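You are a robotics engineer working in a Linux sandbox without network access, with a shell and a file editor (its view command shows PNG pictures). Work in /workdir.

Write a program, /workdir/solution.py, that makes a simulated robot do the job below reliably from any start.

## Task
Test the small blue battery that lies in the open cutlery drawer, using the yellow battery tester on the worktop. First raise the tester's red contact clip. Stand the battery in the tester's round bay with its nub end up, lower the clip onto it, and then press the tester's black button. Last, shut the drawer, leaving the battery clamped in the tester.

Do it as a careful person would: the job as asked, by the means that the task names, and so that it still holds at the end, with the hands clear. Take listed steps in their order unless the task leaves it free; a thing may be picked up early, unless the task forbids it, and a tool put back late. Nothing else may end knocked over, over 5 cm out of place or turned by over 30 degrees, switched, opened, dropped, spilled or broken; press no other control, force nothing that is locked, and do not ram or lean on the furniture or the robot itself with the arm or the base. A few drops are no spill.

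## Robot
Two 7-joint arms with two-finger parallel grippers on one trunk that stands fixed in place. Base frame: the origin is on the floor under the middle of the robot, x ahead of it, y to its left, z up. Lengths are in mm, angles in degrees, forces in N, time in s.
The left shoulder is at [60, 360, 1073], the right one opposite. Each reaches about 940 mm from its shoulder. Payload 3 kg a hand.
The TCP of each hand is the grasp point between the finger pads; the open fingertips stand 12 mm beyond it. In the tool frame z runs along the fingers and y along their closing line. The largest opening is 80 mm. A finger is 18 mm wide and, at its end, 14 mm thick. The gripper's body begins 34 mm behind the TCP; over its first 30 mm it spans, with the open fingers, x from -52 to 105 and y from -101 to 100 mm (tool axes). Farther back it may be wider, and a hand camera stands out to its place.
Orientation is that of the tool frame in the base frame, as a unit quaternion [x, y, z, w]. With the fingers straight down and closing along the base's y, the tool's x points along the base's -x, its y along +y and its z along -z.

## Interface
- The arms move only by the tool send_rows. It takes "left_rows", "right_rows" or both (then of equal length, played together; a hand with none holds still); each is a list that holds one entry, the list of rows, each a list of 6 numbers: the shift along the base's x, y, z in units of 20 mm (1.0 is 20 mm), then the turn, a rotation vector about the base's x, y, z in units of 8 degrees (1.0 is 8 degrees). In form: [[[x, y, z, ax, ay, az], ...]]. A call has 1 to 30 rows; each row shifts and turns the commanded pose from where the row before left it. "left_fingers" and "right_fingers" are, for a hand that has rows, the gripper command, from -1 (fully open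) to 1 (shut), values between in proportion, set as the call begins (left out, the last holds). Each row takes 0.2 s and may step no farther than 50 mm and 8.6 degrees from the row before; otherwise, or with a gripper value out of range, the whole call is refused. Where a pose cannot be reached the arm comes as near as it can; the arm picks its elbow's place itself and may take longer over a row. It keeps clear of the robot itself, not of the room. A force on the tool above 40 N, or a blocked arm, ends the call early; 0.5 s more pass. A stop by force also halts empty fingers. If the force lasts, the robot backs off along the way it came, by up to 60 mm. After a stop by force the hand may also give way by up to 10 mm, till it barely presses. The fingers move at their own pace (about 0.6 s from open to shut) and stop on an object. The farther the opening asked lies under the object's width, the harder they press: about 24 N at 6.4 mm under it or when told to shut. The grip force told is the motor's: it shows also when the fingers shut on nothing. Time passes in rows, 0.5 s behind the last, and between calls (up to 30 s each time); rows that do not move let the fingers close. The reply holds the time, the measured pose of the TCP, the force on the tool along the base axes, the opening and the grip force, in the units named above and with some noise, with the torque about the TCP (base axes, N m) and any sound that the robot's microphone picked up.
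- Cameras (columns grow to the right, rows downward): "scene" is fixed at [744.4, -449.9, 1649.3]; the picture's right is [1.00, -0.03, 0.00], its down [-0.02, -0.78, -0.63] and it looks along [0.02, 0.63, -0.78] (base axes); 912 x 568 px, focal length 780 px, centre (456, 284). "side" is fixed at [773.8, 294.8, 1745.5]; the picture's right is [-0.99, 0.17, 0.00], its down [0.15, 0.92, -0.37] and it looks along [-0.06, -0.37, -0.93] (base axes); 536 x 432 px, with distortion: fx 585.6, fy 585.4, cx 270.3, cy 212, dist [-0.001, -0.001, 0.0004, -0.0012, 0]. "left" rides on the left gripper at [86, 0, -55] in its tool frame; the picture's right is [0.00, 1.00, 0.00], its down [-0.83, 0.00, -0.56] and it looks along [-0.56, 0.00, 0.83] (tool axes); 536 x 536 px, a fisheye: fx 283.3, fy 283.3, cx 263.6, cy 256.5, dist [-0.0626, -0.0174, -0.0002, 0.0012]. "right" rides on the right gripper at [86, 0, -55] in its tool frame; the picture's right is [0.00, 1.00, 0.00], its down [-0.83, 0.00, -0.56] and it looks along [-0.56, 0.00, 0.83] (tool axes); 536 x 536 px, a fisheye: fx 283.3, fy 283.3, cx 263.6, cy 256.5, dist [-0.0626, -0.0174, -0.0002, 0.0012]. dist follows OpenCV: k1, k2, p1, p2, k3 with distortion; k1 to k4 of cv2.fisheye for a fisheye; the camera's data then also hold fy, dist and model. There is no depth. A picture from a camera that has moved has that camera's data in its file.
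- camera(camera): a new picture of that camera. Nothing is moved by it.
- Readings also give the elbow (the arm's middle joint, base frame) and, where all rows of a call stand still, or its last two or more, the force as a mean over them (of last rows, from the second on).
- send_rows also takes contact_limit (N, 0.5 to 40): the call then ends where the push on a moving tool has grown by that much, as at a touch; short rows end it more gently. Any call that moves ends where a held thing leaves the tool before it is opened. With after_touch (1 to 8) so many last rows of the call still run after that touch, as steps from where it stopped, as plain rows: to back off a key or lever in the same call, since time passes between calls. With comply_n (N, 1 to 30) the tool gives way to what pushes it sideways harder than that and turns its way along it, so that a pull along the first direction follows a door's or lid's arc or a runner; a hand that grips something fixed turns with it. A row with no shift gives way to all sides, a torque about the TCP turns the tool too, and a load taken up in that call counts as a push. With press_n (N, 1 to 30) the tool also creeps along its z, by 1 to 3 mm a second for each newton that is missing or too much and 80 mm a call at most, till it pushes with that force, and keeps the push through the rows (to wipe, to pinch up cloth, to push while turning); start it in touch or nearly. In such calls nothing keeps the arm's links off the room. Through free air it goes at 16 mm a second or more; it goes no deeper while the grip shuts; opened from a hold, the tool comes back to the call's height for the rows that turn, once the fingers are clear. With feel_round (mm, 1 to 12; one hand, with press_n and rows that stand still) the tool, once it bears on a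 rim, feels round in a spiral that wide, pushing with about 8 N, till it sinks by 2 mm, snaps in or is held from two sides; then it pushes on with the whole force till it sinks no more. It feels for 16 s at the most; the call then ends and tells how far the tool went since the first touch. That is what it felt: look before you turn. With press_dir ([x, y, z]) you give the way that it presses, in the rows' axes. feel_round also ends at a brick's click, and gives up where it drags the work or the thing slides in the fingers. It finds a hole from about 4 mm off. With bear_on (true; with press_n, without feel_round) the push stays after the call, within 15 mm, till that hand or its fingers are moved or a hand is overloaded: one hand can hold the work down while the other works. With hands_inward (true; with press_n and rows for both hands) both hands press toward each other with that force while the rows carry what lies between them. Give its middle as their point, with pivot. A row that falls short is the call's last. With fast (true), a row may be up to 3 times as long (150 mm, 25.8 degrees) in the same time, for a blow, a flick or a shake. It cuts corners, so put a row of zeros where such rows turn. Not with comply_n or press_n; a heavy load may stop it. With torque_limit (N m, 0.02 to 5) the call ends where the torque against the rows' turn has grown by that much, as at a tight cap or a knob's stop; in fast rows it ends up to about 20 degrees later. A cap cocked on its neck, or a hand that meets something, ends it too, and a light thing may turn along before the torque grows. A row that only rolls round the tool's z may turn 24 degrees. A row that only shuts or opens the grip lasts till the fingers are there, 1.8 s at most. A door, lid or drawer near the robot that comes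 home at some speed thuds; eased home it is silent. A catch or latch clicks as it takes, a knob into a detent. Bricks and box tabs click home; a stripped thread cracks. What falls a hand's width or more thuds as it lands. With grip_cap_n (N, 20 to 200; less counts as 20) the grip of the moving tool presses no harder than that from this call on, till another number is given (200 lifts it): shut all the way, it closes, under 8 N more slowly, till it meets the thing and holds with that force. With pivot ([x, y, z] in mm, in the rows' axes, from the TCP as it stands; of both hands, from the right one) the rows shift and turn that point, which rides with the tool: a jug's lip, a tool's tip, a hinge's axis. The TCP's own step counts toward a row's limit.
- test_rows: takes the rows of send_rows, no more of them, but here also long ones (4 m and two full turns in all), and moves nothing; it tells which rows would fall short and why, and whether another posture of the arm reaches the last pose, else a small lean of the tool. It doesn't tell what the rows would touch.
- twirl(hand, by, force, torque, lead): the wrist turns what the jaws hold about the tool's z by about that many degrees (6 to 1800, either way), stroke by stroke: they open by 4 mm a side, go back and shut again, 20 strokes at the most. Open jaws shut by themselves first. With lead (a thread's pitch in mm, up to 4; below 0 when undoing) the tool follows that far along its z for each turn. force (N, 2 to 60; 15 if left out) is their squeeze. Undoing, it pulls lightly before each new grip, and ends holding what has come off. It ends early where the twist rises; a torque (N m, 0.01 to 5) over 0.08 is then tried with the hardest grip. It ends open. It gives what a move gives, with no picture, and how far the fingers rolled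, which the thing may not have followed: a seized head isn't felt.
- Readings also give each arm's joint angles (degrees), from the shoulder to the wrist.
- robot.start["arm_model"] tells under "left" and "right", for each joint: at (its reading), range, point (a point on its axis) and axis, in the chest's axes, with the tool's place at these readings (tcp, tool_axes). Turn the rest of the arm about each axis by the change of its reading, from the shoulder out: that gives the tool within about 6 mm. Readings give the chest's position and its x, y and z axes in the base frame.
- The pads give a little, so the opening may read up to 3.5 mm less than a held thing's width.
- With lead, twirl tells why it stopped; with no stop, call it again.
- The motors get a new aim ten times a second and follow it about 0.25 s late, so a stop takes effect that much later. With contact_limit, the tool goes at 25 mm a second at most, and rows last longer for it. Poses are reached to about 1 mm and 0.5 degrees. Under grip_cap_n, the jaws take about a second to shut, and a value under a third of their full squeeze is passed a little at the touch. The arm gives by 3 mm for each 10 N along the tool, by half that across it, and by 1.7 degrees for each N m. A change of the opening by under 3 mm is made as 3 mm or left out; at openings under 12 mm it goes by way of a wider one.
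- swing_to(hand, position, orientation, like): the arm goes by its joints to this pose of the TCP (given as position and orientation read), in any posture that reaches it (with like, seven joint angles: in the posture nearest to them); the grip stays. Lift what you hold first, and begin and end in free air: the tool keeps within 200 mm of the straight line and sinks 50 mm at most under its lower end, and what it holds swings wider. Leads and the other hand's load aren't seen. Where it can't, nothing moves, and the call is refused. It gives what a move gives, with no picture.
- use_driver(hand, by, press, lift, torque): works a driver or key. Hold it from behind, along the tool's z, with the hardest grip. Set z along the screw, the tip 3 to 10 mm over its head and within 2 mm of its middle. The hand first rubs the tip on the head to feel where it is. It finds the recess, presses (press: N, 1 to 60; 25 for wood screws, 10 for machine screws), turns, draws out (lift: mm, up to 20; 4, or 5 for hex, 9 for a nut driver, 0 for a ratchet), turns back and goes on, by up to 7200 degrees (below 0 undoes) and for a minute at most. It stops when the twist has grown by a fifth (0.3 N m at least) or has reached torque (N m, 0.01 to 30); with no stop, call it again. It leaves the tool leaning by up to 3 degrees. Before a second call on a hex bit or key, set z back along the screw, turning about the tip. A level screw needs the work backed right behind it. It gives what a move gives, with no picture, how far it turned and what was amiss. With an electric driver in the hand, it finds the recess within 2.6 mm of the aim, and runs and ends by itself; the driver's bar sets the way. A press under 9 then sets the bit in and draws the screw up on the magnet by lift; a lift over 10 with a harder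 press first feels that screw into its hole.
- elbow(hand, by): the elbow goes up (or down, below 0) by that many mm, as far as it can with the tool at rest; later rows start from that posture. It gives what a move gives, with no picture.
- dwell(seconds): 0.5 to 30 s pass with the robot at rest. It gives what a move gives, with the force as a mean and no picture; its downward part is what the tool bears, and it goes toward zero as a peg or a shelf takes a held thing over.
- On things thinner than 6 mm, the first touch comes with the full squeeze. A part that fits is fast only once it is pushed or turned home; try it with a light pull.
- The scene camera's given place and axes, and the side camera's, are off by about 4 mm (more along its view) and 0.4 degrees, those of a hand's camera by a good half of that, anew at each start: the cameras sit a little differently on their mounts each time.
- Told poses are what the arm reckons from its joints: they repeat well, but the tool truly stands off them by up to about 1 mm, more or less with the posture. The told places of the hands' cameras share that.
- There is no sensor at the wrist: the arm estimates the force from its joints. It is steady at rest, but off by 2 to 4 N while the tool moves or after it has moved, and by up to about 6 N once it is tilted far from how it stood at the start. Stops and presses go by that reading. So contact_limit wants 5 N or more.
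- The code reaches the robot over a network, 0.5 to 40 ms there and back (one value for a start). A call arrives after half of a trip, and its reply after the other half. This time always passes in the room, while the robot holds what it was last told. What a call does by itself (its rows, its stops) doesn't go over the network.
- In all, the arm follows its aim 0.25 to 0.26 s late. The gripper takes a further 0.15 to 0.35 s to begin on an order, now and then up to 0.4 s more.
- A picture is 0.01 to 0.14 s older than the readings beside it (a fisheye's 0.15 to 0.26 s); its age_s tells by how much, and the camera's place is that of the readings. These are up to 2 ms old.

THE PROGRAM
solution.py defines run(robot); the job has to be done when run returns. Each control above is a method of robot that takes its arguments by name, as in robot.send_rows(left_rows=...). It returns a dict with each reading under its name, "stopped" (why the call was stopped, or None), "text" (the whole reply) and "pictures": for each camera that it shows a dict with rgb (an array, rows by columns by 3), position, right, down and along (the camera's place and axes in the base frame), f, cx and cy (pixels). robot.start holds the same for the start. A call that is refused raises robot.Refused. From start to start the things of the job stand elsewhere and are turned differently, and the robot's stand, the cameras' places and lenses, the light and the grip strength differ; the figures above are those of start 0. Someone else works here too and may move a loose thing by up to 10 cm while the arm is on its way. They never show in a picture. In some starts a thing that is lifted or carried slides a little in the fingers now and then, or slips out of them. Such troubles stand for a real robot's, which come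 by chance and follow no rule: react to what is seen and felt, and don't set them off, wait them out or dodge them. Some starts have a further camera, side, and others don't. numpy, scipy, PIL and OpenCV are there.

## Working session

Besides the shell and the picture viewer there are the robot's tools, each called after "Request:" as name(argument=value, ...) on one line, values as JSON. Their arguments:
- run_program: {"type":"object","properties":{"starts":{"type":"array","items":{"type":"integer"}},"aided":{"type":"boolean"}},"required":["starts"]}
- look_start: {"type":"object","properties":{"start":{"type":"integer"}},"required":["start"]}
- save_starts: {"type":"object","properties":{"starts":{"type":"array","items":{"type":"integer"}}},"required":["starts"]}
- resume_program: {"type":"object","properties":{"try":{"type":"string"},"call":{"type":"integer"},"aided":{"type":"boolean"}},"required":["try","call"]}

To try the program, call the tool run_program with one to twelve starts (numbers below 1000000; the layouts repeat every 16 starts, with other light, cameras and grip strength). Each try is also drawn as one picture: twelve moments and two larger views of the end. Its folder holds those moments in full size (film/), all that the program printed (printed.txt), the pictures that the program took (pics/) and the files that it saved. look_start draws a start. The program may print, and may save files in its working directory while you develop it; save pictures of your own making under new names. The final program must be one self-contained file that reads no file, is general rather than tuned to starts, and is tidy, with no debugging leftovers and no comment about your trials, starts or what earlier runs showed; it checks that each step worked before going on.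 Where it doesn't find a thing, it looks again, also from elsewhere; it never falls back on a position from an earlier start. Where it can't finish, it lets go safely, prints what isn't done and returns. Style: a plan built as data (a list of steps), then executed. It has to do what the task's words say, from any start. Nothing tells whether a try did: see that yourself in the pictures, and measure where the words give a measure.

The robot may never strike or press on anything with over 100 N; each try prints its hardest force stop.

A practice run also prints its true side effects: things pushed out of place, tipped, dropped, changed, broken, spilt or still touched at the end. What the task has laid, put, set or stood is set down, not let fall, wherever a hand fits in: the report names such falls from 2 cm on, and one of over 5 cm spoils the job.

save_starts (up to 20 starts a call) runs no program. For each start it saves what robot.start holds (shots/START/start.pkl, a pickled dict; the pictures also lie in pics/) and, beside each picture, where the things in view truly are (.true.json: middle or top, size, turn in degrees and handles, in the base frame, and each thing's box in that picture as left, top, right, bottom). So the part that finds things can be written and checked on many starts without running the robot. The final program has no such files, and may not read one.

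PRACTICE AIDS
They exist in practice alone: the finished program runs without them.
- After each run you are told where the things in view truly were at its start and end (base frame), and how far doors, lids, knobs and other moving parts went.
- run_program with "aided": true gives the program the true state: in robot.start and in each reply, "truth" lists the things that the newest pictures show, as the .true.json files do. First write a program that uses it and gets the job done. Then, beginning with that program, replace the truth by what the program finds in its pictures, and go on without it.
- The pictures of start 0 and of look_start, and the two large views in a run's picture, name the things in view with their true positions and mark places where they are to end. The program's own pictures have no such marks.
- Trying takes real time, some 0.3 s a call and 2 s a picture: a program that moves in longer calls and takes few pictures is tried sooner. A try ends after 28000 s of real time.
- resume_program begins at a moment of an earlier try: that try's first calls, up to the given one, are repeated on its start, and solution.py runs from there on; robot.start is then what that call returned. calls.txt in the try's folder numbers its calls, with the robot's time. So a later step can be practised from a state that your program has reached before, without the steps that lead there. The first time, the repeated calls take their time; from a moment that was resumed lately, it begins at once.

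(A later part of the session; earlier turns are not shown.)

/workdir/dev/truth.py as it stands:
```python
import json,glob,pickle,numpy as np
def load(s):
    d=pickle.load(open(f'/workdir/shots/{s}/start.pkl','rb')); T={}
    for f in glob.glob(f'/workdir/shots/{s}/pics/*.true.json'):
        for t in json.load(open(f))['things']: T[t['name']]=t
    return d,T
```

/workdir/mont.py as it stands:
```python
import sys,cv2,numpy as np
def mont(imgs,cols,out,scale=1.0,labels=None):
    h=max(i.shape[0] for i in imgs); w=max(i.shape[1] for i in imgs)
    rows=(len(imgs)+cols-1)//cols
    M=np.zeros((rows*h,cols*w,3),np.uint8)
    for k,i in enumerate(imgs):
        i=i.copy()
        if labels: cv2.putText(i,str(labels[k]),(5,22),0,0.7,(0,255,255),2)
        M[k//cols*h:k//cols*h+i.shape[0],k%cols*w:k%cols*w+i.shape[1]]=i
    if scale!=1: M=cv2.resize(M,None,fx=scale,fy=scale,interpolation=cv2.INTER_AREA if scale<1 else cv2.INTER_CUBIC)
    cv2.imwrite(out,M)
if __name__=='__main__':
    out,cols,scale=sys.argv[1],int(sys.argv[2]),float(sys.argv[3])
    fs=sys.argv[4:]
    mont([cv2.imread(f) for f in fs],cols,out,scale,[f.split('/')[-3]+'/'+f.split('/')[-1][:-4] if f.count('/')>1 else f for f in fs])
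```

```bash
cd /workdir; cat src/6_job.py
```

```text
# -------------------------------------------------------------------------------------- grasps

# nub_turn: the nub's heading less the hand's, once held. flat_lean: the lean that lays it flat.
Grasp = namedtuple("Grasp", "pose opening width nub_turn flat_lean")


def tip_depth(lean):
    """How far the finger tips reach below the TCP."""
    return UPPER_TIP[0] * abs(sin(lean)) + UPPER_TIP[2] * cos(lean)


def rise_of(nub):
    return np.degrees(np.arcsin(np.clip(unit(nub)[2], -1.0, 1.0)))


def standing_grasps(middle, nub):
    """The grasps from which the battery can be stood up; closing straightens a small skew."""
    rise, ways = rise_of(nub), []
    if rise > 80.0:
        ways = [(middle, heading, -45.0) for heading in (-60.0, 0.0, -120.0, -180.0)]
    elif rise > -5.0:
        ways = [(middle + HELD_AT * (nub - turn(UP * skew) @ nub), heading_of(nub) + skew, 45.0 - rise)
                for skew in (0, -6, 6, -12, 12)]
    return [Grasp(Pose.placing(HELD_CELL, *way), 26, 14.0, 0.0, 45.0) for way in ways]


def moving_grasps(middle, nub):
    """(awkwardness, grasp) for the grasps with which the battery can be laid down elsewhere."""
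    rise, found = rise_of(nub), []
    ways = list(product((0, 180), (0, -12, 12, -24, 24, -36, 36), (0, -8, 8, -16, 16)))
    if not rise:
        ways += product((-90, 90), (0, -8, 8), (0,))
    for (side, skew, along), lean in product(ways, (0, -14, -27, -44, 15, 30, 45)):
        ends = abs(side) == 90
        pose = Pose.placing(np.array([-0.1 * lean, 0.0, 6.0]), middle + along * nub,
                            heading_of(nub) - side + skew, lean)
        if not rise:
            pose.point[2] = middle[2] - CELL_RADIUS + tip_depth(lean) + 0.5
        flat_lean = lean + rise * cos(side)
        grasp = (Grasp(pose, 66, 50.0, side - skew, flat_lean) if ends else
                 Grasp(pose, round(26 + abs(skew) / 2.5), 14.0, side, flat_lean))
        if -28.0 <= flat_lean <= 46.0 and abs(skew) * abs(along) < 400:
            found.append((abs(skew) / 8.0 + abs(along) / 12.0 + abs(lean) / 40.0 + 2.5 * ends, grasp))
    return found


# ------------------------------------------------------------------------------------- the job

MOUNT_SLACK = np.array([2.0, 2.0, 2.0, 0.25, 0.25, 0.25])
IN_BAY = np.array([0.0, 0.0, BAY_FLOOR + CELL_HALF])
PARKED = {"left": Pose(np.array([560.0, 300.0, 1180.0]), 0.0, 0.0),
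          "right": Pose(np.array([560.0, -340.0, 1180.0]), 0.0, 0.0)}


def aimed(target, heading, lean, distance):
    """The pose from which the hand's camera looks at a target."""
    return Pose.placing(LENS + LENS_AXIS * distance, target, heading, lean)


class Job(Body):
    """The steps of the job, and the checks on them."""

    def __init__(self, robot):
        super().__init__(robot)
        self.grasp = None
        self.failed_grasps = []
        self.drawer_views = []
        self.drawer_pulled = False
        self.swing = 0.0
        self.drawer_gap = None

    @property
    def tester(self):
        return Frame.upright(*self.state["tester"])

    @property
    def drawer(self):
        return Frame.upright(*self.state["drawer"])

    def park(self, hand):
        if len(self.pose(hand).way_to(PARKED[hand], 5.0, 2.0)) > 1:
            self.go(hand, PARKED[hand])

    def first_possible(self, options, opening=0, touching=False):
        """The index of the first (hand, poses) that can be done."""
        for index, (hand, poses) in enumerate(options):
            if self.can_take(hand, poses, opening, touching):
                return index
        raise Trouble("no hand can get there")

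    # ---- seeing

    def adopt(self, state, shares, mounts=()):
        """Take over a fit, but for a clip that was not seen and the mounts that are not named."""
        for key, value in state.items():
            if key.endswith("mount") and key.split()[0] not in mounts:
                continue
            if key == "clip" and "clip" in self.state and shares.get("clip", 0.0) < 0.35:
                continue
            self.state[key] = unit(value) if key == "nub" else value

    def see_tester(self, views, heights=None, calibrate=()):
        """Find the tester and its clip in the views. Tells how far it is from its last place."""
        known = self.state.get("tester")
        slack = {"tester": [8.0, 8.0, 0.0 if heights is None else 8.0, 6.0], "clip": [12.0]}
        slack.update({view.name + " mount": MOUNT_SLACK * (1.0 if calibrate else 0.5)
                      for view in views})

        def places():
            if known is not None:
                yield known
            yield from search_tester(views, self.state, known[2:3] if heights is None else heights)

        def fit(place):
            state = dict(self.state, tester=place)
            if "clip" in state:
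                fitted, shares = refine(views, state, slack, (10.0, 6.0, 4.0, 2.5, 1.5))
                if shares["clip"] > 0.45:
                    return fitted, shares
            state["clip"] = np.array([search_clip(views, state)])
            return refine(views, state, slack, (10.0, 6.0, 4.0, 2.5, 1.5))

        for place in places():
            state, shares = fit(place)
            if shares["tester"] > 0.48:
                self.adopt(state, shares, calibrate)
                change = state["tester"] - (place if known is None else known)
                return np.linalg.norm([*change[:2], wrap(change[3])])
        raise Trouble("the tester was not seen")

    def see_cell(self, views):
        """Find the battery in the views; one view serves only at its last height and slope."""
        worktop, free = self.state["tester"][2], float(len(views) > 1)
        rests = worktop + CELL_RADIUS + np.array([DRAWER_FLOOR, 0.0])
        if free:
            heights = worktop + np.arange(DRAWER_FLOOR + 3.0, 90.0, 4.0)
            guesses = search_cell(views, self.state, heights, (0, -30, 30, -60, 60, -89, 89))
            guesses.append((self.tester.world(IN_BAY), UP))
        else:
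            middle, nub = self.state["cell"], self.state["nub"]
            guesses = search_cell(views, self.state, [middle[2] - 6.5 * nub[2]], [rise_of(nub)])
        self.forget_cell()
        for middle, nub in guesses:
            state, shares = refine(views, dict(self.state, cell=middle, nub=nub),
                                   {"cell": [5.0, 5.0, 5.0 * free], "nub": [0.25, 0.25, 0.25 * free]})
            if free and abs(rise_of(state["nub"])) < 8.0:
                rest = rests[abs(rests - state["cell"][2]).argmin()]
                height = rest if abs(rest - state["cell"][2]) < 3.0 else state["cell"][2]
                state.update(cell=np.array([*state["cell"][:2], height]),
                             nub=level(heading_of(state["nub"])))
                state, shares = refine(views, state,
                                       {"cell": [3.0, 3.0, 0.0], "nub": [0.1, 0.1, 0.0]}, (2.5, 1.5))
            if shares["cell"] > 0.45 and band_fits(views, state):
                self.adopt(state, shares)
                return
        raise Trouble("the battery was not seen")

    def see_both(self, views, middle, nub):
        """Fit the tester and the battery, expected about here, together."""
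        slack = {"tester": [2.0, 2.0, 0.0, 1.5], "clip": [8.0], "cell": [3.0] * 3, "nub": [0.12] * 3}
        slack.update({view.name + " mount": 0.3 * MOUNT_SLACK for view in views})
        self.forget_cell()
        state, shares = refine(views, dict(self.state, cell=middle, nub=nub), slack)
        if shares["tester"] < 0.45 or shares["cell"] < 0.45 or not band_fits(views, state):
            raise Trouble("the battery was not seen where it should be")
        self.adopt(state, shares)

    def forget_cell(self):
        self.state.pop("cell", None)

    def approach(self, ways, path, opening=0, touching=True):
        """Go to the start of a path at the tester, following the tester if it has been moved.

        ways lists (hand, heading in the tester's frame, lean); the first that can be done is taken.
        Gives the hand, the path's poses and the view from its start.
        """
        def options():
            return [(hand, path(self.state["tester"][3] + heading, lean))
                    for hand, heading, lean in ways]

        for _ in range(4):
            index = self.first_possible(options(), opening, touching)
            hand, poses = options()[index]
            self.park(other(hand))
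            if self.grasp is None:
                self.go(hand, poses[0], opening=opening)
            else:
                self.go(hand, poses[0], load=self.load())
            views = self.look(hand)
            if self.see_tester(views) < 6.0:
                return hand, options()[index][1], views[0]
        raise Trouble("the tester does not stay in its place")

    def side_views(self):
        """Poses from which a hand's camera sees the bay and the clip from the side."""
        target, yaw = self.tester.world([0.0, 0.0, 65.0]), self.state["tester"][3]
        return [aimed(target, yaw + heading, lean, distance) for distance in (215.0, 280.0)
                for heading in (0, 20, -20, 40) for lean in (-48, -38)]

    def go_to_watch(self, hand):
        for pose in self.side_views():
            if self.can_take(hand, [pose], 0):
                try:
                    return self.go(hand, pose, opening=0)
                except Trouble:
                    continue
        raise Trouble(f"the {hand} hand cannot look at the bay")

    # ---- the survey

    def spot_tester(self):
        """Find the tester from afar: from where the hands stand, or else from other places."""
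        for shift in (None, (-40, -170, 60), (60, -80, 40), (-40, 60, 100)):
            if shift is not None:
                self.park("right")
                self.go("left", PARKED["left"].shifted(shift), opening=80)
            views = self.look(*self.cameras)
            try:
                self.see_tester(views, np.arange(600.0, 1100.0, 5.0))
                return views
            except Trouble:
                continue
        raise Trouble("the tester was not found")

    def survey(self):
        """Measure the tester, the left camera's mount and the drawer."""
        far_views = self.spot_tester()
        self.park("right")
        views = []
        for heading, lean in ((-60.0, -38.0), (0.0, -28.0), (110.0, 45.0)):
            middle = self.tester.world([25.0, 15.0, 35.0])
            options = [("left", [aimed(middle, heading, lean + more * np.sign(lean), distance)])
                       for more, distance in ((0, 180), (8, 200), (12, 250), (12, 320))]
            self.go("left", options[self.first_possible(options, 80)][1][0], opening=80)
            views += self.look("left")
            if self.see_tester(views[-1:], self.state["tester"][2:3]) > 20.0 and len(views) > 1:
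                raise Trouble("the tester was moved while it was measured")
        self.see_tester(views, self.state["tester"][2:3], calibrate=["left"])
        drawer, edge, clearness = search_drawer(far_views + views, self.state)
        if clearness < 0.15:
            raise Trouble("the drawer was not found")
        self.state.update(drawer=drawer, edge=edge)

    # ---- the clip

    def raise_clip(self):
        """Lift the clip from below with the tips of the shut fingers."""
        def path(heading, lean):
            arc = [HINGE + 31.0 * np.array([0.0, cos(a), sin(a)]) for a in range(-22, 104, 5)]
            return [Pose.placing(UPPER_TIP, self.tester.world(spot), heading, lean)
                    for spot in [arc[0] + [0, 40, 5], arc[0] + [0, 6, 0], *arc]]

        ways = [(hand, heading, 60.0) for heading in (90, 75, 105, 60, 120) for hand in HANDS]
        hand, poses, _ = self.approach(ways, path)
        self.slide(hand, poses[1])
        self.play(hand, poses[2:], contact_limit=10.0)
        self.slide(hand, self.pose(hand).shifted(70.0 * self.tester.axes[:, 1]))
        self.see_tester(self.look(hand))

    def clip_is_up(self):
        return self.state["clip"][0] > 93.0

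    def lower_clip(self):
        """Sweep the clip over from behind with the side of the shut fingers, and press it home."""
        def path(heading, lean):
            arc = [HINGE + [4.0, 30.0 * cos(a) - 14.0, 30.0 * sin(a)] for a in range(150, 17, -6)]
            return [Pose.placing(UPPER_TIP, self.tester.world(spot), heading, lean)
                    for spot in [arc[0] + 45.0 * UP, *arc]]

        ways = [(hand, heading, lean) for heading in (0, -12, 12, -25, 25) for lean in (-50, -40)
                for hand in HANDS[::-1]]
        hand, poses, _ = self.approach(ways, path)
        self.slide(hand, poses[1])
        if not self.play(hand, poses[2:], contact_limit=10.0):
            self.feel(hand, poses[-1].shifted(-12.0 * UP), 6.0, stride=1.0)
        self.slide(hand, self.pose(hand).shifted(25.0 * UP))
        self.go_to_watch(hand)
        views = self.look(hand)
        self.see_tester(views)
        self.see_both(views, self.tester.world(IN_BAY), UP)

    def clip_is_down(self):
        return self.state["clip"][0] < 7.0 and self.cell_stands()

    # ---- the battery

    def holds_cell(self):
        return self.grasp is not None and abs(self.width("left") - self.grasp.width) < 4.5

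    def load(self):
        """Points along the held battery."""
        along = Pose(0.0, 0.0, self.grasp.flat_lean).axes.T @ level(self.grasp.nub_turn)
        return np.array([0.0, 0.0, 8.0]) + np.outer(np.linspace(-40.0, 20.0, 7), along)

    def find_cell(self):
        """Look for the battery in the drawer, and else on the worktop."""
        self.park("right")
        if self.holds_cell():
            self.lay_down()
        self.grasp = None
        middle = self.state["edge"] / 2
        pairs = [[(middle, 70, DRAWER_FLOOR, 0, -3), (middle, -70, DRAWER_FLOOR, 0, -3)],
                 [(middle + 220, -70, 0, 0, -25), (middle + 220, 130, 0, 0, -25)],
                 [(middle, 0, DRAWER_FLOOR, 60, 25), (middle, 0, DRAWER_FLOOR, -70, 10)]]
        for pair in pairs:
            views = []
            for *spot, heading, lean in pair:
                self.go("left", aimed(self.drawer.world(spot), heading, lean, 330.0), opening=80)
                views += self.look("left")
            self.drawer_views = self.drawer_views or views
            try:
                return self.see_cell(views)
            except Trouble:
                continue
        raise Trouble("the battery was not found")

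    def possible(self, grasp):
        pose = wound(grasp.pose)
        fresh = all(len(pose.way_to(wound(old), 5.0, 10.0)) > 1 for old in self.failed_grasps)
        return fresh and self.can_take("left", [pose.backed(45.0), pose.backed(20.0), pose],
                                       grasp.opening)

    def standing_grasp(self):
        return next(filter(self.possible, standing_grasps(self.state["cell"], self.state["nub"])),
                    None)

    def moving_grasp(self):
        room = Room(furniture(self.state))

        def cost(item):
            awkwardness, grasp = item
            points = grasp.pose.frame.world(hand_points(grasp.opening, False))
            return awkwardness + max(0.0, 10.0 - room.gap(points)) / 3.0

        places = self.clear_places()
        grasps = sorted(moving_grasps(self.state["cell"], self.state["nub"]), key=cost)
        return next((grasp for _, grasp in grasps
                     if self.possible(grasp) and self.laying(grasp, places)), None)

    def clear_places(self):
        """(middle, heading) on the drawer's floor where the battery could be taken to stand it up."""
        places = []
        for heading, y in product((85.0, -90.0), range(-90, 91, 15)):
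            heading += self.state["drawer"][3]
            middle = self.drawer.world([self.state["edge"] / 2 + 8.0, y, DRAWER_FLOOR + CELL_RADIUS])
            floor = Frame.upright(*middle, heading).world(
                grid(range(-50, 101, 4), range(-36, 37, 4), (-CELL_RADIUS,)))
            mess = np.mean([clutter(view, self.state, floor) for view in self.drawer_views])
            places.append((mess + abs(y) / 3000.0 + 0.03 * (heading < 0), middle, heading))
        return [(middle, heading) for _, middle, heading in sorted(places, key=lambda p: p[0])[:6]
                if self.possible(standing_grasps(middle, level(heading))[0])]

    def laying(self, grasp, places):
        """The pose, and the place, for laying the battery down from this grasp."""
        for middle, heading in places:
            pose = Pose(middle + UP * (tip_depth(grasp.flat_lean) + 1.0 - CELL_RADIUS),
                        heading - grasp.nub_turn, grasp.flat_lean)
            if self.can_take("left", [pose.shifted(45.0 * UP), pose], grasp.opening):
                return pose, middle, heading
        return None

    def pick(self, choose):
        """Take the battery with the chosen grasp, after a last look from close by."""
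        for _ in range(4):
            grasp = choose()
            if grasp is None:
                raise Trouble("there is no room to take the battery")
            self.go("left", grasp.pose.backed(45.0), opening=grasp.opening)
            middle, nub = self.state["cell"], self.state["nub"]
            self.see_cell(self.look("left"))
            shift = self.state["cell"] - middle
            if np.linalg.norm(shift) < 4.0 and self.state["nub"] @ nub > cos(6.0):
                break
        else:
            raise Trouble("the battery does not stay in its place")
        pose = grasp.pose.shifted(shift)
        if self.state["nub"][2]:
            blocked = self.feel("left", pose, 7.0, stride=4.0)
        else:
            blocked = self.feel("left", pose.shifted(6.0 * UP), 7.0, stride=5.0)
            if not blocked and self.feel("left", pose.shifted(-7.0 * UP), 6.0, stride=1.0):
                blocked = self.pose("left").point[2] > pose.point[2] + 5.0
                self.slide("left", self.pose("left").shifted(0.7 * UP))
        if not blocked:
            self.grip("left", 0)
            self.grasp = grasp
        if not self.holds_cell():
            self.grasp = None
            self.failed_grasps.append(pose)
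            self.grip("left", grasp.opening)
        self.slide("left", pose.shifted(5.0 * UP).backed(25.0))
        if not self.holds_cell():
            raise Trouble("the fingers did not get hold of the battery")

    def lay_down(self):
        found = self.laying(self.grasp, self.clear_places())
        if found is None:
            raise Trouble("there is no clear place to lay the battery")
        pose, middle, heading = found
        self.go("left", pose.shifted(22.0 * UP), load=self.load())
        if self.feel("left", pose.shifted(-7.0 * UP), 6.0, stride=1.5) and not self.holds_cell():
            raise Trouble("the battery slipped out of the fingers")
        self.grip("left", self.grasp.opening)
        self.grasp = None
        self.state.update(cell=middle, nub=level(heading))
        self.slide("left", pose.shifted(40.0 * UP))

    def turn_cell(self):
        self.pick(self.moving_grasp)
        self.lay_down()

    def lies_handy(self):
        return self.cell_stands() or self.standing_grasp() is not None

    def take_cell(self):
        self.pick(self.standing_grasp)

    def stand_cell(self):
        """Line the battery up with the bay in both hands' cameras, and feel it in."""
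        held = [HELD_CELL, -unit([1.0, 0.0, 1.0])]

        def upright(heading, foot):
            """The pose that has the battery upright with its foot here in the tester's frame."""
            middle, nub = held
            return Pose.placing(middle - CELL_HALF * nub, self.tester.world(foot), heading,
                                np.degrees(np.arctan2(nub[0], -nub[2])))

        def path(heading, _):
            return [upright(heading, [0, 18, BAY_RIM + 18]), upright(heading, [0, 0, BAY_FLOOR])]

        def measure(views):
            """Note how the battery sits in the fingers. Gives its foot in the tester's frame."""
            tool = tool_frame(self.readings, "left")
            self.see_both(views, tool.world(held[0]), tool.axes @ held[1])
            held[:] = tool.local(self.state["cell"]), tool.axes.T @ self.state["nub"]
            return self.tester.local(self.state["cell"] - CELL_HALF * self.state["nub"])

        ways = [("left", heading, -45.0) for heading in (-90, -75, -60, -105, -45, -120)]
        _, poses, view = self.approach(ways, path, 26, touching=False)
        heading = poses[0].heading
        measure([view])
        if not self.can_take("left", path(heading, None), 26):
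            raise Trouble("the battery has slid too far in the fingers")
        self.go_to_watch("right")
        self.adopt(*refine(self.look("right"), self.state,
                           {"tester": [0.0] * 4, "right mount": MOUNT_SLACK}), mounts=["right"])
        for attempt in range(10):
            self.slide("left", upright(heading, [0, 0, BAY_RIM + (4.0 if attempt else 6.0)]), 4.0)
            foot = measure(self.look("left", "right"))
            top = self.pose("left")
            if (np.linalg.norm(foot[:2]) > 0.6 + 0.05 * attempt
                    or rise_of(self.state["nub"]) < 87.0):
                continue
            self.feel("left", top.shifted(UP * (BAY_FLOOR - 5.0 - foot[2])), 6.0, stride=1.0)
            if foot[2] - top.point[2] + self.pose("left").point[2] < BAY_FLOOR + 5.0:
                break
            self.slide("left", top, 4.0)
        else:
            raise Trouble("the battery did not go into the bay")
        self.grip("left", 26)
        self.grasp = None
        self.slide("left", self.pose("left").shifted(20.0 * UP - 45.0 * level(heading)))
        self.see_both(self.look("left", "right"), self.tester.world(IN_BAY), UP)

    def cell_stands(self):
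        return ("cell" in self.state and rise_of(self.state["nub"]) > 78.0 and not self.holds_cell()
                and np.linalg.norm(self.tester.local(self.state["cell"]) - IN_BAY) < 5.0)

    # ---- the button

    def press_button(self):
        """Press the button with the tips of the shut fingers, and watch the needle."""
        def path(heading, lean):
            return [Pose.placing(LOWER_TIP, self.tester.world(BUTTON + shift), heading, lean)
                    for shift in ([0, 20, 35], [0, 0, 6], [0, 0, -2])]

        if not self.clip_is_down():
            raise Trouble("the clip is not down on the battery")
        ways = [(hand, heading, 45.0) for heading in (90, 70, 110, 50, 130) for hand in HANDS]
        hand, poses, view = self.approach(ways, path)
        rest = needle_angle(view, self.state)
        self.slide(hand, poses[1])
        if self.feel(hand, poses[2].shifted(-6.0 * UP), 7.0, stride=1.0):
            self.slide(hand, self.pose(hand).shifted(-3.0 * UP))
        self.swing = abs(needle_angle(self.look(hand)[0], self.state) - rest)
        self.slide(hand, poses[1].shifted(6.0 * UP))
        self.slide(hand, poses[0])

    def needle_swung(self):
        return self.swing > 12.0

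    # ---- the drawer

    def drawer_moved(self, distance):
        self.state.update(edge=self.state["edge"] - distance, drawer=np.array(
            [*self.drawer.world([distance, 0.0, 0.0]), self.state["drawer"][3]]))
        self.drawer_views = []

    def cell_in_reach(self):
        return self.drawer_pulled or self.lies_handy() or self.moving_grasp() is not None

    def pull_drawer(self):
        """Ease the drawer out to its stop, with the shut fingers behind its front."""
        def hook(x, z=WALL_TOP - 14.0):
            return Pose.placing(UPPER_TIP, self.drawer.world([x, 0.0, z]), self.state["drawer"][3], 0.0)

        self.go("left", hook(FRONT_DEPTH + 15.0, FRONT_TOP + 15.0), opening=0)
        self.slide("left", hook(FRONT_DEPTH + 15.0))
        self.feel("left", hook(FRONT_DEPTH - 100.0), 13.0, stride=3.0)
        tip = self.drawer.local(tool_frame(self.readings, "left").world(UPPER_TIP))[0]
        self.drawer_moved(min(0.0, tip - FRONT_DEPTH))
        self.drawer_pulled = True
        self.slide("left", hook(FRONT_DEPTH + 15.0))
        self.slide("left", hook(FRONT_DEPTH + 15.0, FRONT_TOP + 40.0))
        self.find_cell()

    def shut_drawer(self):
        """Push the drawer's front home, leaning the hand out from under the worktop."""
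        home = self.state["edge"] + OVERHANG

        def push(x):
            lean = np.interp(home - x, (20.0, 300.0, 380.0), (-68.0, -30.0, -15.0))
            return Pose.placing(LOWER_TIP, self.drawer.world([x, 0.0, FRONT_TOP - 25.0]),
                                self.state["drawer"][3], lean)

        hands = HANDS if self.drawer.origin[1] < 0.0 else HANDS[::-1]
        hand = hands[self.first_possible([(hand, [push(-25.0)]) for hand in hands])]
        self.park(other(hand))
        self.go(hand, push(-25.0), opening=0)
        brisk = [*np.arange(-20.0, 20.0, 5.0), *np.arange(20.0, home - 70.0, 12.0),
                 *np.arange(max(20.0, home - 70.0), home - 30.0, 7.0)]
        gentle = np.arange(max(-20.0, home - 30.0), home + 20.0, 3.0)
        stopped = (self.play(hand, [push(x) for x in brisk if x < home - 30.0])
                   or self.play(hand, [push(x) for x in gentle], contact_limit=12.0))
        tip = self.drawer.local(tool_frame(self.readings, hand).world(LOWER_TIP))[0]
        self.drawer_gap = home - tip if stopped else None
        self.drawer_moved(tip)
        self.slide(hand, self.pose(hand).shifted(-60.0 * self.drawer.axes[:, 0]))

    def drawer_is_shut(self):
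        return self.drawer_gap is not None and self.drawer_gap < 10.0

    # ---- the end

    def leave(self):
        for hand in HANDS:
            self.park(hand)

    def let_go(self):
        """Put down what is held, where it belongs or else right below, and take the hands away."""
        if self.holds_cell():
            try:
                self.lay_down()
            except Trouble:
                self.feel("left", self.pose("left").shifted(-300.0 * UP), 6.0, stride=5.0)
                self.grip("left", self.width("left") + 12.0)
                self.slide("left", self.pose("left").backed(40.0))
        self.leave()


# ------------------------------------------------------------------------------------ the plan

# check: what must hold afterwards. unless: when the step is not needed. back: the step from which
# to go on after a failure. vital: whether the job ends here when all its tries have failed.
Step = namedtuple("Step", "name act check unless back tries vital",
                  defaults=(None, None, None, 3, True))

PLAN = [
    Step("find the tester and the drawer", Job.survey, tries=4),
    Step("raise the clip", Job.raise_clip, Job.clip_is_up, unless=Job.clip_is_up, tries=4),
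    Step("find the battery", Job.find_cell),
    Step("bring the battery out from under the worktop", Job.pull_drawer, unless=Job.cell_in_reach,
         back="find the battery"),
    Step("lay the battery handy", Job.turn_cell, unless=Job.lies_handy,
         back="find the battery", tries=7),
    Step("take the battery by its nub end", Job.take_cell, Job.holds_cell, unless=Job.cell_stands,
         back="find the battery", tries=7),
    Step("stand the battery in the bay", Job.stand_cell, Job.cell_stands, unless=Job.cell_stands,
         back="find the battery", tries=7),
    Step("lower the clip", Job.lower_clip, Job.clip_is_down, vital=False),
    Step("press the button", Job.press_button, Job.needle_swung, back="lower the clip", vital=False),
    Step("shut the drawer", Job.shut_drawer, Job.drawer_is_shut),
    Step("take the hands away", Job.leave),
]


def run(robot):
    job = Job(robot)
    names = [step.name for step in PLAN]
    failures = dict.fromkeys(names, 0)
    undone, index = set(names), 0
    while index < len(PLAN):
        step = PLAN[index]
        index += 1
        try:
            if not (step.unless and step.unless(job)):
                step.act(job)
                if step.check and not step.check(job):
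                    raise Trouble("the check afterwards failed")
            undone.discard(step.name)
        except (Trouble, robot.Refused) as trouble:
            print(f"Could not {step.name}: {trouble}.")
            undone.add(step.name)
            failures[step.name] += 1
            if failures[step.name] < step.tries:
                index = names.index(step.back or step.name)
            elif step.vital:
                break
    if undone:
        try:
            job.let_go()
        except (Trouble, robot.Refused) as trouble:
            print(f"Could not take the hands away: {trouble}.")
    print("Not done: " + "; ".join(sorted(undone, key=names.index)) + "." if undone else "Done.")
```

```bash
cd /workdir; cat mk.sh pr.sh; ls; ls dev; cat dev/sub.py; cat dev/harness.py 2>/dev/null | head -120; cat dev/dbg.py
```

```text
#!/bin/sh
cd /workdir; cat src/*.py > solution.py; [ "$1" = final ] || cat dev/wrap.py >> solution.py; python3 -m py_compile solution.py
#!/bin/sh
# pr.sh run from-pattern [n]
sed -n "/$2/,\$p" /workdir/runs/$1*/trace.txt | grep -v '^  pic\|^  cpu' | sed "s/stopped in row/row/; s/ (left hand): the force on the tool changed.*/ force/; s/ (right hand): the force on the tool changed.*/ force/; s/{'contact_limit': /{cl /; s/'[a-z]*_fingers': /f/; s/  */ /g; s/\[ /[/g" | cut -c1-210 | head -${3:-100}
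__pycache__
crop.py
dev
mk.sh
mont.py
pics
pr.sh
runs
shots
solution.py
src
start0
summ.py
v
b1.py
b2.py
b3.py
base.py
c1.py
cam.py
cov.py
cov2.py
dbg.py
e1.py
e2.py
e3.py
e4.py
e5.py
e6.py
f1.py
f2.py
g1.py
g2.py
g3.py
k1.py
k2.py
k3.py
kin.py
lib.py
m1.py
m2.py
m3.py
s1.py
show.py
sub.py
t1.py
truth.py
wrap.py
def sub(p,pairs):
    p='/workdir/src/'+p; s=open(p).read()
    for a,b in pairs:
        if isinstance(a,tuple): i=s.index(a[0]); s=s[:i]+b+s[s.index(a[1],i):]
        else:
            assert s.count(a)==1,(a,s.count(a)); s=s.replace(a,b)
    open(p,'w').write(s)
from lib import *
def job(run,k=0):
    d=glob.glob(f'/workdir/runs/{run}*')[0]
    F,start=pickle.load(open(d+'/fail.pkl','rb')); f=F[k]
    L=pickle.load(open(d+'/log.pkl','rb'))
    class Rb: pass
    Rb.start=dict(start,pictures={l['cam']:0 for l in L})
    J=S.Job(Rb); J.state=f['state']; J.readings=f['readings']; J.headings=f['headings']
    if f['grasp']: J.grasp=S.Grasp(S.Pose(*f['grasp'][0]),*f['grasp'][1:])
    return J,f,L
def why(J,hand,goal,opening=None,load=None,every=4):
    p=J.pose(hand); goal=S.wound(goal); room=J.room(hand); w=round(J.width(hand)); w=w if opening is None else min(w,opening)
    pts=S.hand_points(w); pts=pts if load is None else np.vstack([pts,load])
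    print('start',p,'goal',goal,[room.gap(q.frame.world(pts)) for q in (p,goal)])
    for route in J.routes(p,goal)[::every]:
        poses=[q for a,b in zip([p]+route,route) for q in a.way_to(b,12,4)]
        g=[room.gap(q.frame.world(pts)) for q in poses]
        j=J.joints(hand); msg='ok'
        for k,q in enumerate(poses):
            j2=J.arms[hand].solve(q.frame,j)
            if j2 is None: msg=f'ik {k} {q.point.round()} {q.heading:.0f} {q.lean:.0f} {j.round()}'; break
            j=j2
            if room.gap(*J.arms[hand].balls(j))<0: msg=f'ball {k} {q.point.round()} {q.heading:.0f} {q.lean:.0f} {j.round()}'; break
        print(len(route),len(poses),round(min(g),1),np.argmin(g),msg)
def whynot(J,hand,poses,opening,touching=False):
    room=S.Room(S.furniture(J.state,touching)); poses=[S.wound(p) for p in poses]; pts=S.hand_points(opening,not touching)
    print('gaps',[round(room.gap(p.frame.world(pts)),1) for p in poses],end=' ')
    arm=J.arms[hand]; j=arm.at
    for p in S.Pose(arm.tool.origin,0.,0.).way_to(poses[0],120.,25.):
        s=arm.solve(p.frame,j); j=j if s is None else s
    for p in poses:
        j2=arm.solve(p.frame,j)
        if j2 is None: print('ik fail',j.round()); return
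        j=j2; c,r=arm.balls(j); g=[round(room.gap(c[i:i+1],r[i])) for i in range(len(r))]
        print('ball',min(g),int(np.argmin(g)),end=' ')
    print(j.round())
```

View /workdir/start0/pics/000_scene.png

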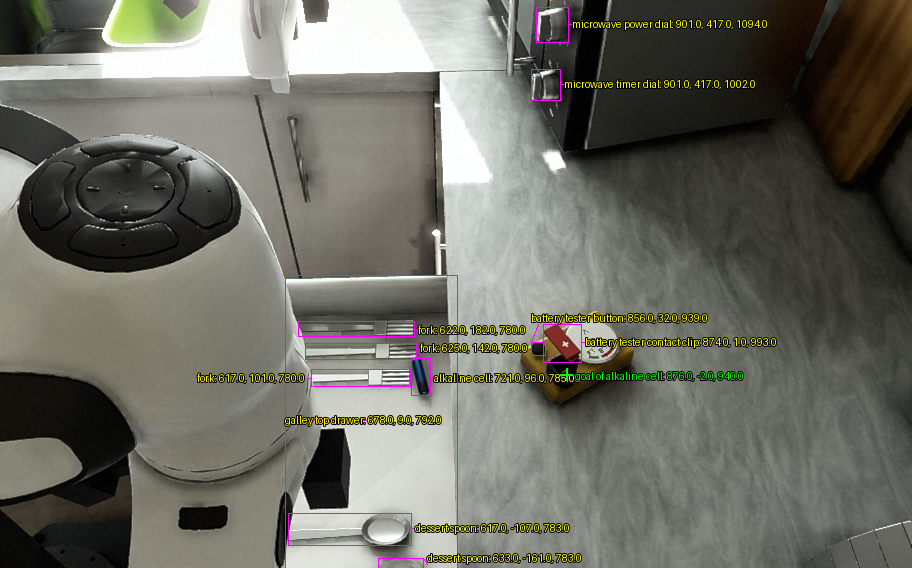

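```bash
cd /workdir; cat dev/wrap.py; cat dev/lib.py; cat dev/c1.py; cat dev/cov.py; ls runs
```

```text
# ======================= development harness (never in the final file)
import pickle as _pk, time as _tm, traceback as _tb
np.set_printoptions(precision=1, suppress=True, linewidth=200)
_print=print; _F=open('trace.txt','w')
def print(*a):
    _print(*a,file=_F,flush=True)
    if not str(a[0]).startswith((' ','==')): _print(*a)
_LOG=[]; _FITS=[]; _FAIL=[]; _T={}; _J=[None]; _STATES={}
_look=Body.look
def _note(r):
    for t in r.get('truth') or []: _T[t['name']]=t
class _R:
    def __init__(s,r): s.r=r; s.start=r.start; s.Refused=r.Refused; s.n=0; _note(r.start)
    def __getattr__(s,k):
        def f(**kw):
            o=getattr(s.r,k)(**kw); s.n+=1; _note(o)
            if k=='camera':
                j=_J[0]; _LOG.append(dict(cam=kw['camera'],pic=o['pictures'][kw['camera']],state={a:b for a,b in j.readings.items() if a not in('pictures','truth')},truth=o.get('truth'),est=dict(j.state),n=s.n))
                print(f'  pic {len(_LOG)-1} {kw["camera"]}')
            elif k=='send_rows':
                h='left' if 'left_rows' in kw else 'right'
                snd=[l for l in o['text'].split('\n') if not l.startswith(('left','right','chest','time','stopped in'))]
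                ex={a:b for a,b in kw.items() if 'rows' not in a}
                y=tool_frame(o,h).axes
                print(f'   c{s.n} t{o["time_s"]} {h[0]} n{len(kw[h+"_rows"][0])} {ex or ""} p{np.array(o[h+"_position"])} h{(heading_of(y[:,1])-90+228)%360-228:.0f} l{np.degrees(np.arctan2(y[2,0],-y[2,2])):.0f} F{o[h+"_force"]} w{o[h+"_width"]} J{np.round(o[h+"_joint angles"]).astype(int)}',('STOP '+o['stopped'][:90]) if o['stopped'] else '',snd or '')
            return o
        return f
def _lk(self,*c):
    V=_look(self,*c)
    for i,v in enumerate(V): v.idx=len(_LOG)-len(V)+i
    return V
Body.look=_lk
_refine=refine
def refine(views,state,slack,*a):
    st,q=_refine(views,state,slack,*a); s=''; things=slack; _FITS.append(dict(pics=[v.idx for v in views],start=dict(state),end=dict(st),slack=slack,q=q))
    if 'tester' in things:
        s+=f'tester {st["tester"]} clip {st["clip"][0]:.0f}'
        if 'battery tester bay' in _T: b=_T['battery tester bay']; s+=f' [err {st["tester"]-np.r_[b["top"],b["yaw"]+180]+[0,0,30,0]} clip {_T.get("battery tester contact clip",{}).get("now")}]'
    if 'cell' in things:
        s+=f' cell {st["cell"]} nub {heading_of(st["nub"]):.0f} rise {rise_of(unit(st["nub"])):.0f}'
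        if 'alkaline cell' in _T: s+=f' [err {st["cell"]-_T["alkaline cell"]["centre"]}]'
        if 'tester' in things: s+=f' foot {Frame.upright(*st["tester"]).local(st["cell"]-25*unit(st["nub"]))}'
    s+=''.join(f' {k[0]}m{st[k][:3]}' for k in slack if k in('left mount','right mount') and slack[k][0]>1.5)
    print('  fit',len(_FITS)-1,[v.idx for v in views],s,{k:round(float(v),2) for k,v in q.items() if v})
    return st,q
_sd=search_drawer
def search_drawer(*a):
    o=_sd(*a); d=_T.get('galley top drawer'); print('  drawer',o,d and o[0]-[d['centre'][0]-200,d['centre'][1],910,0]); return o
_na=needle_angle
def needle_angle(*a):
    o=_na(*a); print('  needle',o,_T.get('battery tester needle',{}).get('now'),_T.get('battery tester button',{}).get('now')); return o
def _wrapstep(i,st):
    def act(job):
        _J[0]=job; t=_tm.process_time()
        print(f'== {i} {st.name} (call {job.robot.n})')
        _STATES[job.robot.n]=(i,dict(job.state),job.grasp,dict(job.headings))
        try: st.act(job)
        except Trouble:
            _FAIL.append(dict(step=i,readings={a:b for a,b in job.readings.items() if a not in('pictures','truth')},state=dict(job.state),grasp=job.grasp and (tuple(job.grasp.pose),*job.grasp[1:]),headings=dict(job.headings),tb=_tb.format_exc()))
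            raise
        finally: print(f'  cpu {_tm.process_time()-t:.1f}')
    return st._replace(act=act)
PLAN[:]=[_wrapstep(i,s) for i,s in enumerate(PLAN)]
_run=run
def run(robot):
    try: _run(_R(robot))
    finally: _pk.dump(_LOG,open('log.pkl','wb')); _pk.dump(_FITS,open('fits.pkl','wb')); _pk.dump((_FAIL,{k:v for k,v in robot.start.items() if k!='pictures'}),open('fail.pkl','wb'))
import glob,types,sys,pickle,numpy as np,cv2
sys.path.insert(0,'/workdir')
from mont import mont
np.set_printoptions(precision=2,suppress=True,linewidth=170)
S=types.ModuleType('S'); exec(compile(''.join(open(f).read() for f in sorted(glob.glob('/workdir/src/*.py'))),'sol','exec'),S.__dict__)
def logviews(run):
    L=pickle.load(open(f'/workdir/runs/{run}/log.pkl','rb'))
    for l in L: l['view']=S.View(l['cam'],l['pic'],l['state'])
    return L
def overlay(view,state,things,size=480,reach=1.0):
    ms=S.match_outlines(view,state,things,reach); parts=S.placed_parts(state)
    if not ms: return np.zeros((size,size,3),np.uint8)
    px=np.vstack([m.pixels for m in ms]); c=(px.min(0)+px.max(0))/2; h=(px.max(0)-px.min(0)).max()/2+8; k=size/2/h
    M=np.array([[k,0,size/2-k*c[0]],[0,k,size/2-k*c[1]]])
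    im=cv2.warpAffine((np.clip(view.rgb/255,0,1)**.7*255).astype(np.uint8)[...,::-1],M,(size,size),flags=cv2.INTER_CUBIC)
    for m in ms:
        a=view.project(parts[m.part][2].world(m.points),state); e=S.misses(m,state,parts)
        for p,w,d in zip(a,m.weights,e):
            q=M@[*p,1]; cv2.circle(im,(int(q[0]*16),int(q[1]*16)),20,(0,255,0) if w>.2 and abs(d)<1 else (255,0,255),-1,cv2.LINE_AA,4)
    return im
from lib import *
R=[];B=[]
for d in sorted(glob.glob('/workdir/runs/01[1-9]_*')):
    L=pickle.load(open(d+'/log.pkl','rb')); F=pickle.load(open(d+'/fits.pkl','rb'))
    for f in F:
        if 'tester' not in f['slack']: continue
        V=[S.View(L[i]['cam'],L[i]['pic'],L[i]['state']) for i in f['pics']]; st=f['end']
        T={t['name']:t for i in f['pics'] for t in L[i]['truth']}
        if 'battery tester contact clip' in T:
            R.append((abs(st['clip'][0]-T['battery tester contact clip']['now'])<8,round(float(f['q']['clip']),2),round(float(S.clip_redness(V,st,st['clip'])[0]),2)))
        if 'cell' in f['slack'] and 'alkaline cell' in T and T['alkaline cell']['centre'][2]<967:
            te=S.Frame.upright(*st['tester']); m=te.world(S.IN_BAY)[None]
            B.append([round(float(S.cell_tint(V,st,'blue',m,S.UP[None],S.ON_BAND-[0,0,k])[0]),2) for k in (0,16)])
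print('wrong',sorted(r[1:] for r in R if not r[0])); print('right',sorted((r[1:] for r in R if r[0]),key=lambda r:r[1])[:25]); print(B)
from lib import *
from truth import load
import multiprocessing as mp,time
def one(a):
    s,rel,h=a
    d,T=load(s)
    class Rb: start=d
    J=S.Job(Rb); c=T['galley top drawer']['centre']; b=T['battery tester bay']['top']
    J.state.update(tester=np.array([b[0],b[1],910,30.]),clip=np.array([101.]))
    out=[]
    for pull in (0,77):
        J.state.update(drawer=np.array([c[0]-200.-pull,c[1],910,0]),edge=280.+pull,cell=np.array([c[0]+rel[0]-pull,c[1]+rel[1],785.]),nub=S.level(h))
        J.drawer_views=[None]; S.clutter=lambda *a:0.0
        if J.standing_grasp(): return a,pull,'stand'
        g=J.moving_grasp()
        if g: return a,pull,f'move o{g.opening} l{g.pose.lean} nt{g.nub_turn}'
    return a,-1,'NONE'
if __name__=='__main__':
    rng=np.random.default_rng(int(sys.argv[1])); A=[]
    for k in range(int(sys.argv[2])):
        s=k%16; d,T=load(s); rel0=(np.array(T['alkaline cell']['centre'])-T['galley top drawer']['centre'])[:2]
        while 1:
            h=rng.uniform(-180,180); rel=rel0+rng.uniform(40,100)*S.level(rng.uniform(0,360))[:2]
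            e=25*abs(S.level(h)[:2])+7*abs(S.level(h+90)[:2])
            if rel[0]-e[0]>-170 and abs(rel[1])+e[1]<198: break
        A.append((s,rel.round(),round(h)))
    t=time.time(); R=mp.Pool(2).map(one,A); print(time.time()-t)
    from collections import Counter
    print(Counter((p,r.split()[0]) for a,p,r in R))
    for a,p,r in R:
        if p: print(a,p,r)
002_start3
003_start3
004_start3
005_start3
006_start3
007_start3
008_start3
009_start3
010_start0
010_start10
010_start12
011_start0
011_start10
011_start12
012_start0
012_start10
012_start14
012_start15
013_start17
013_start18
013_start20
013_start21
013_start22
013_start23
```

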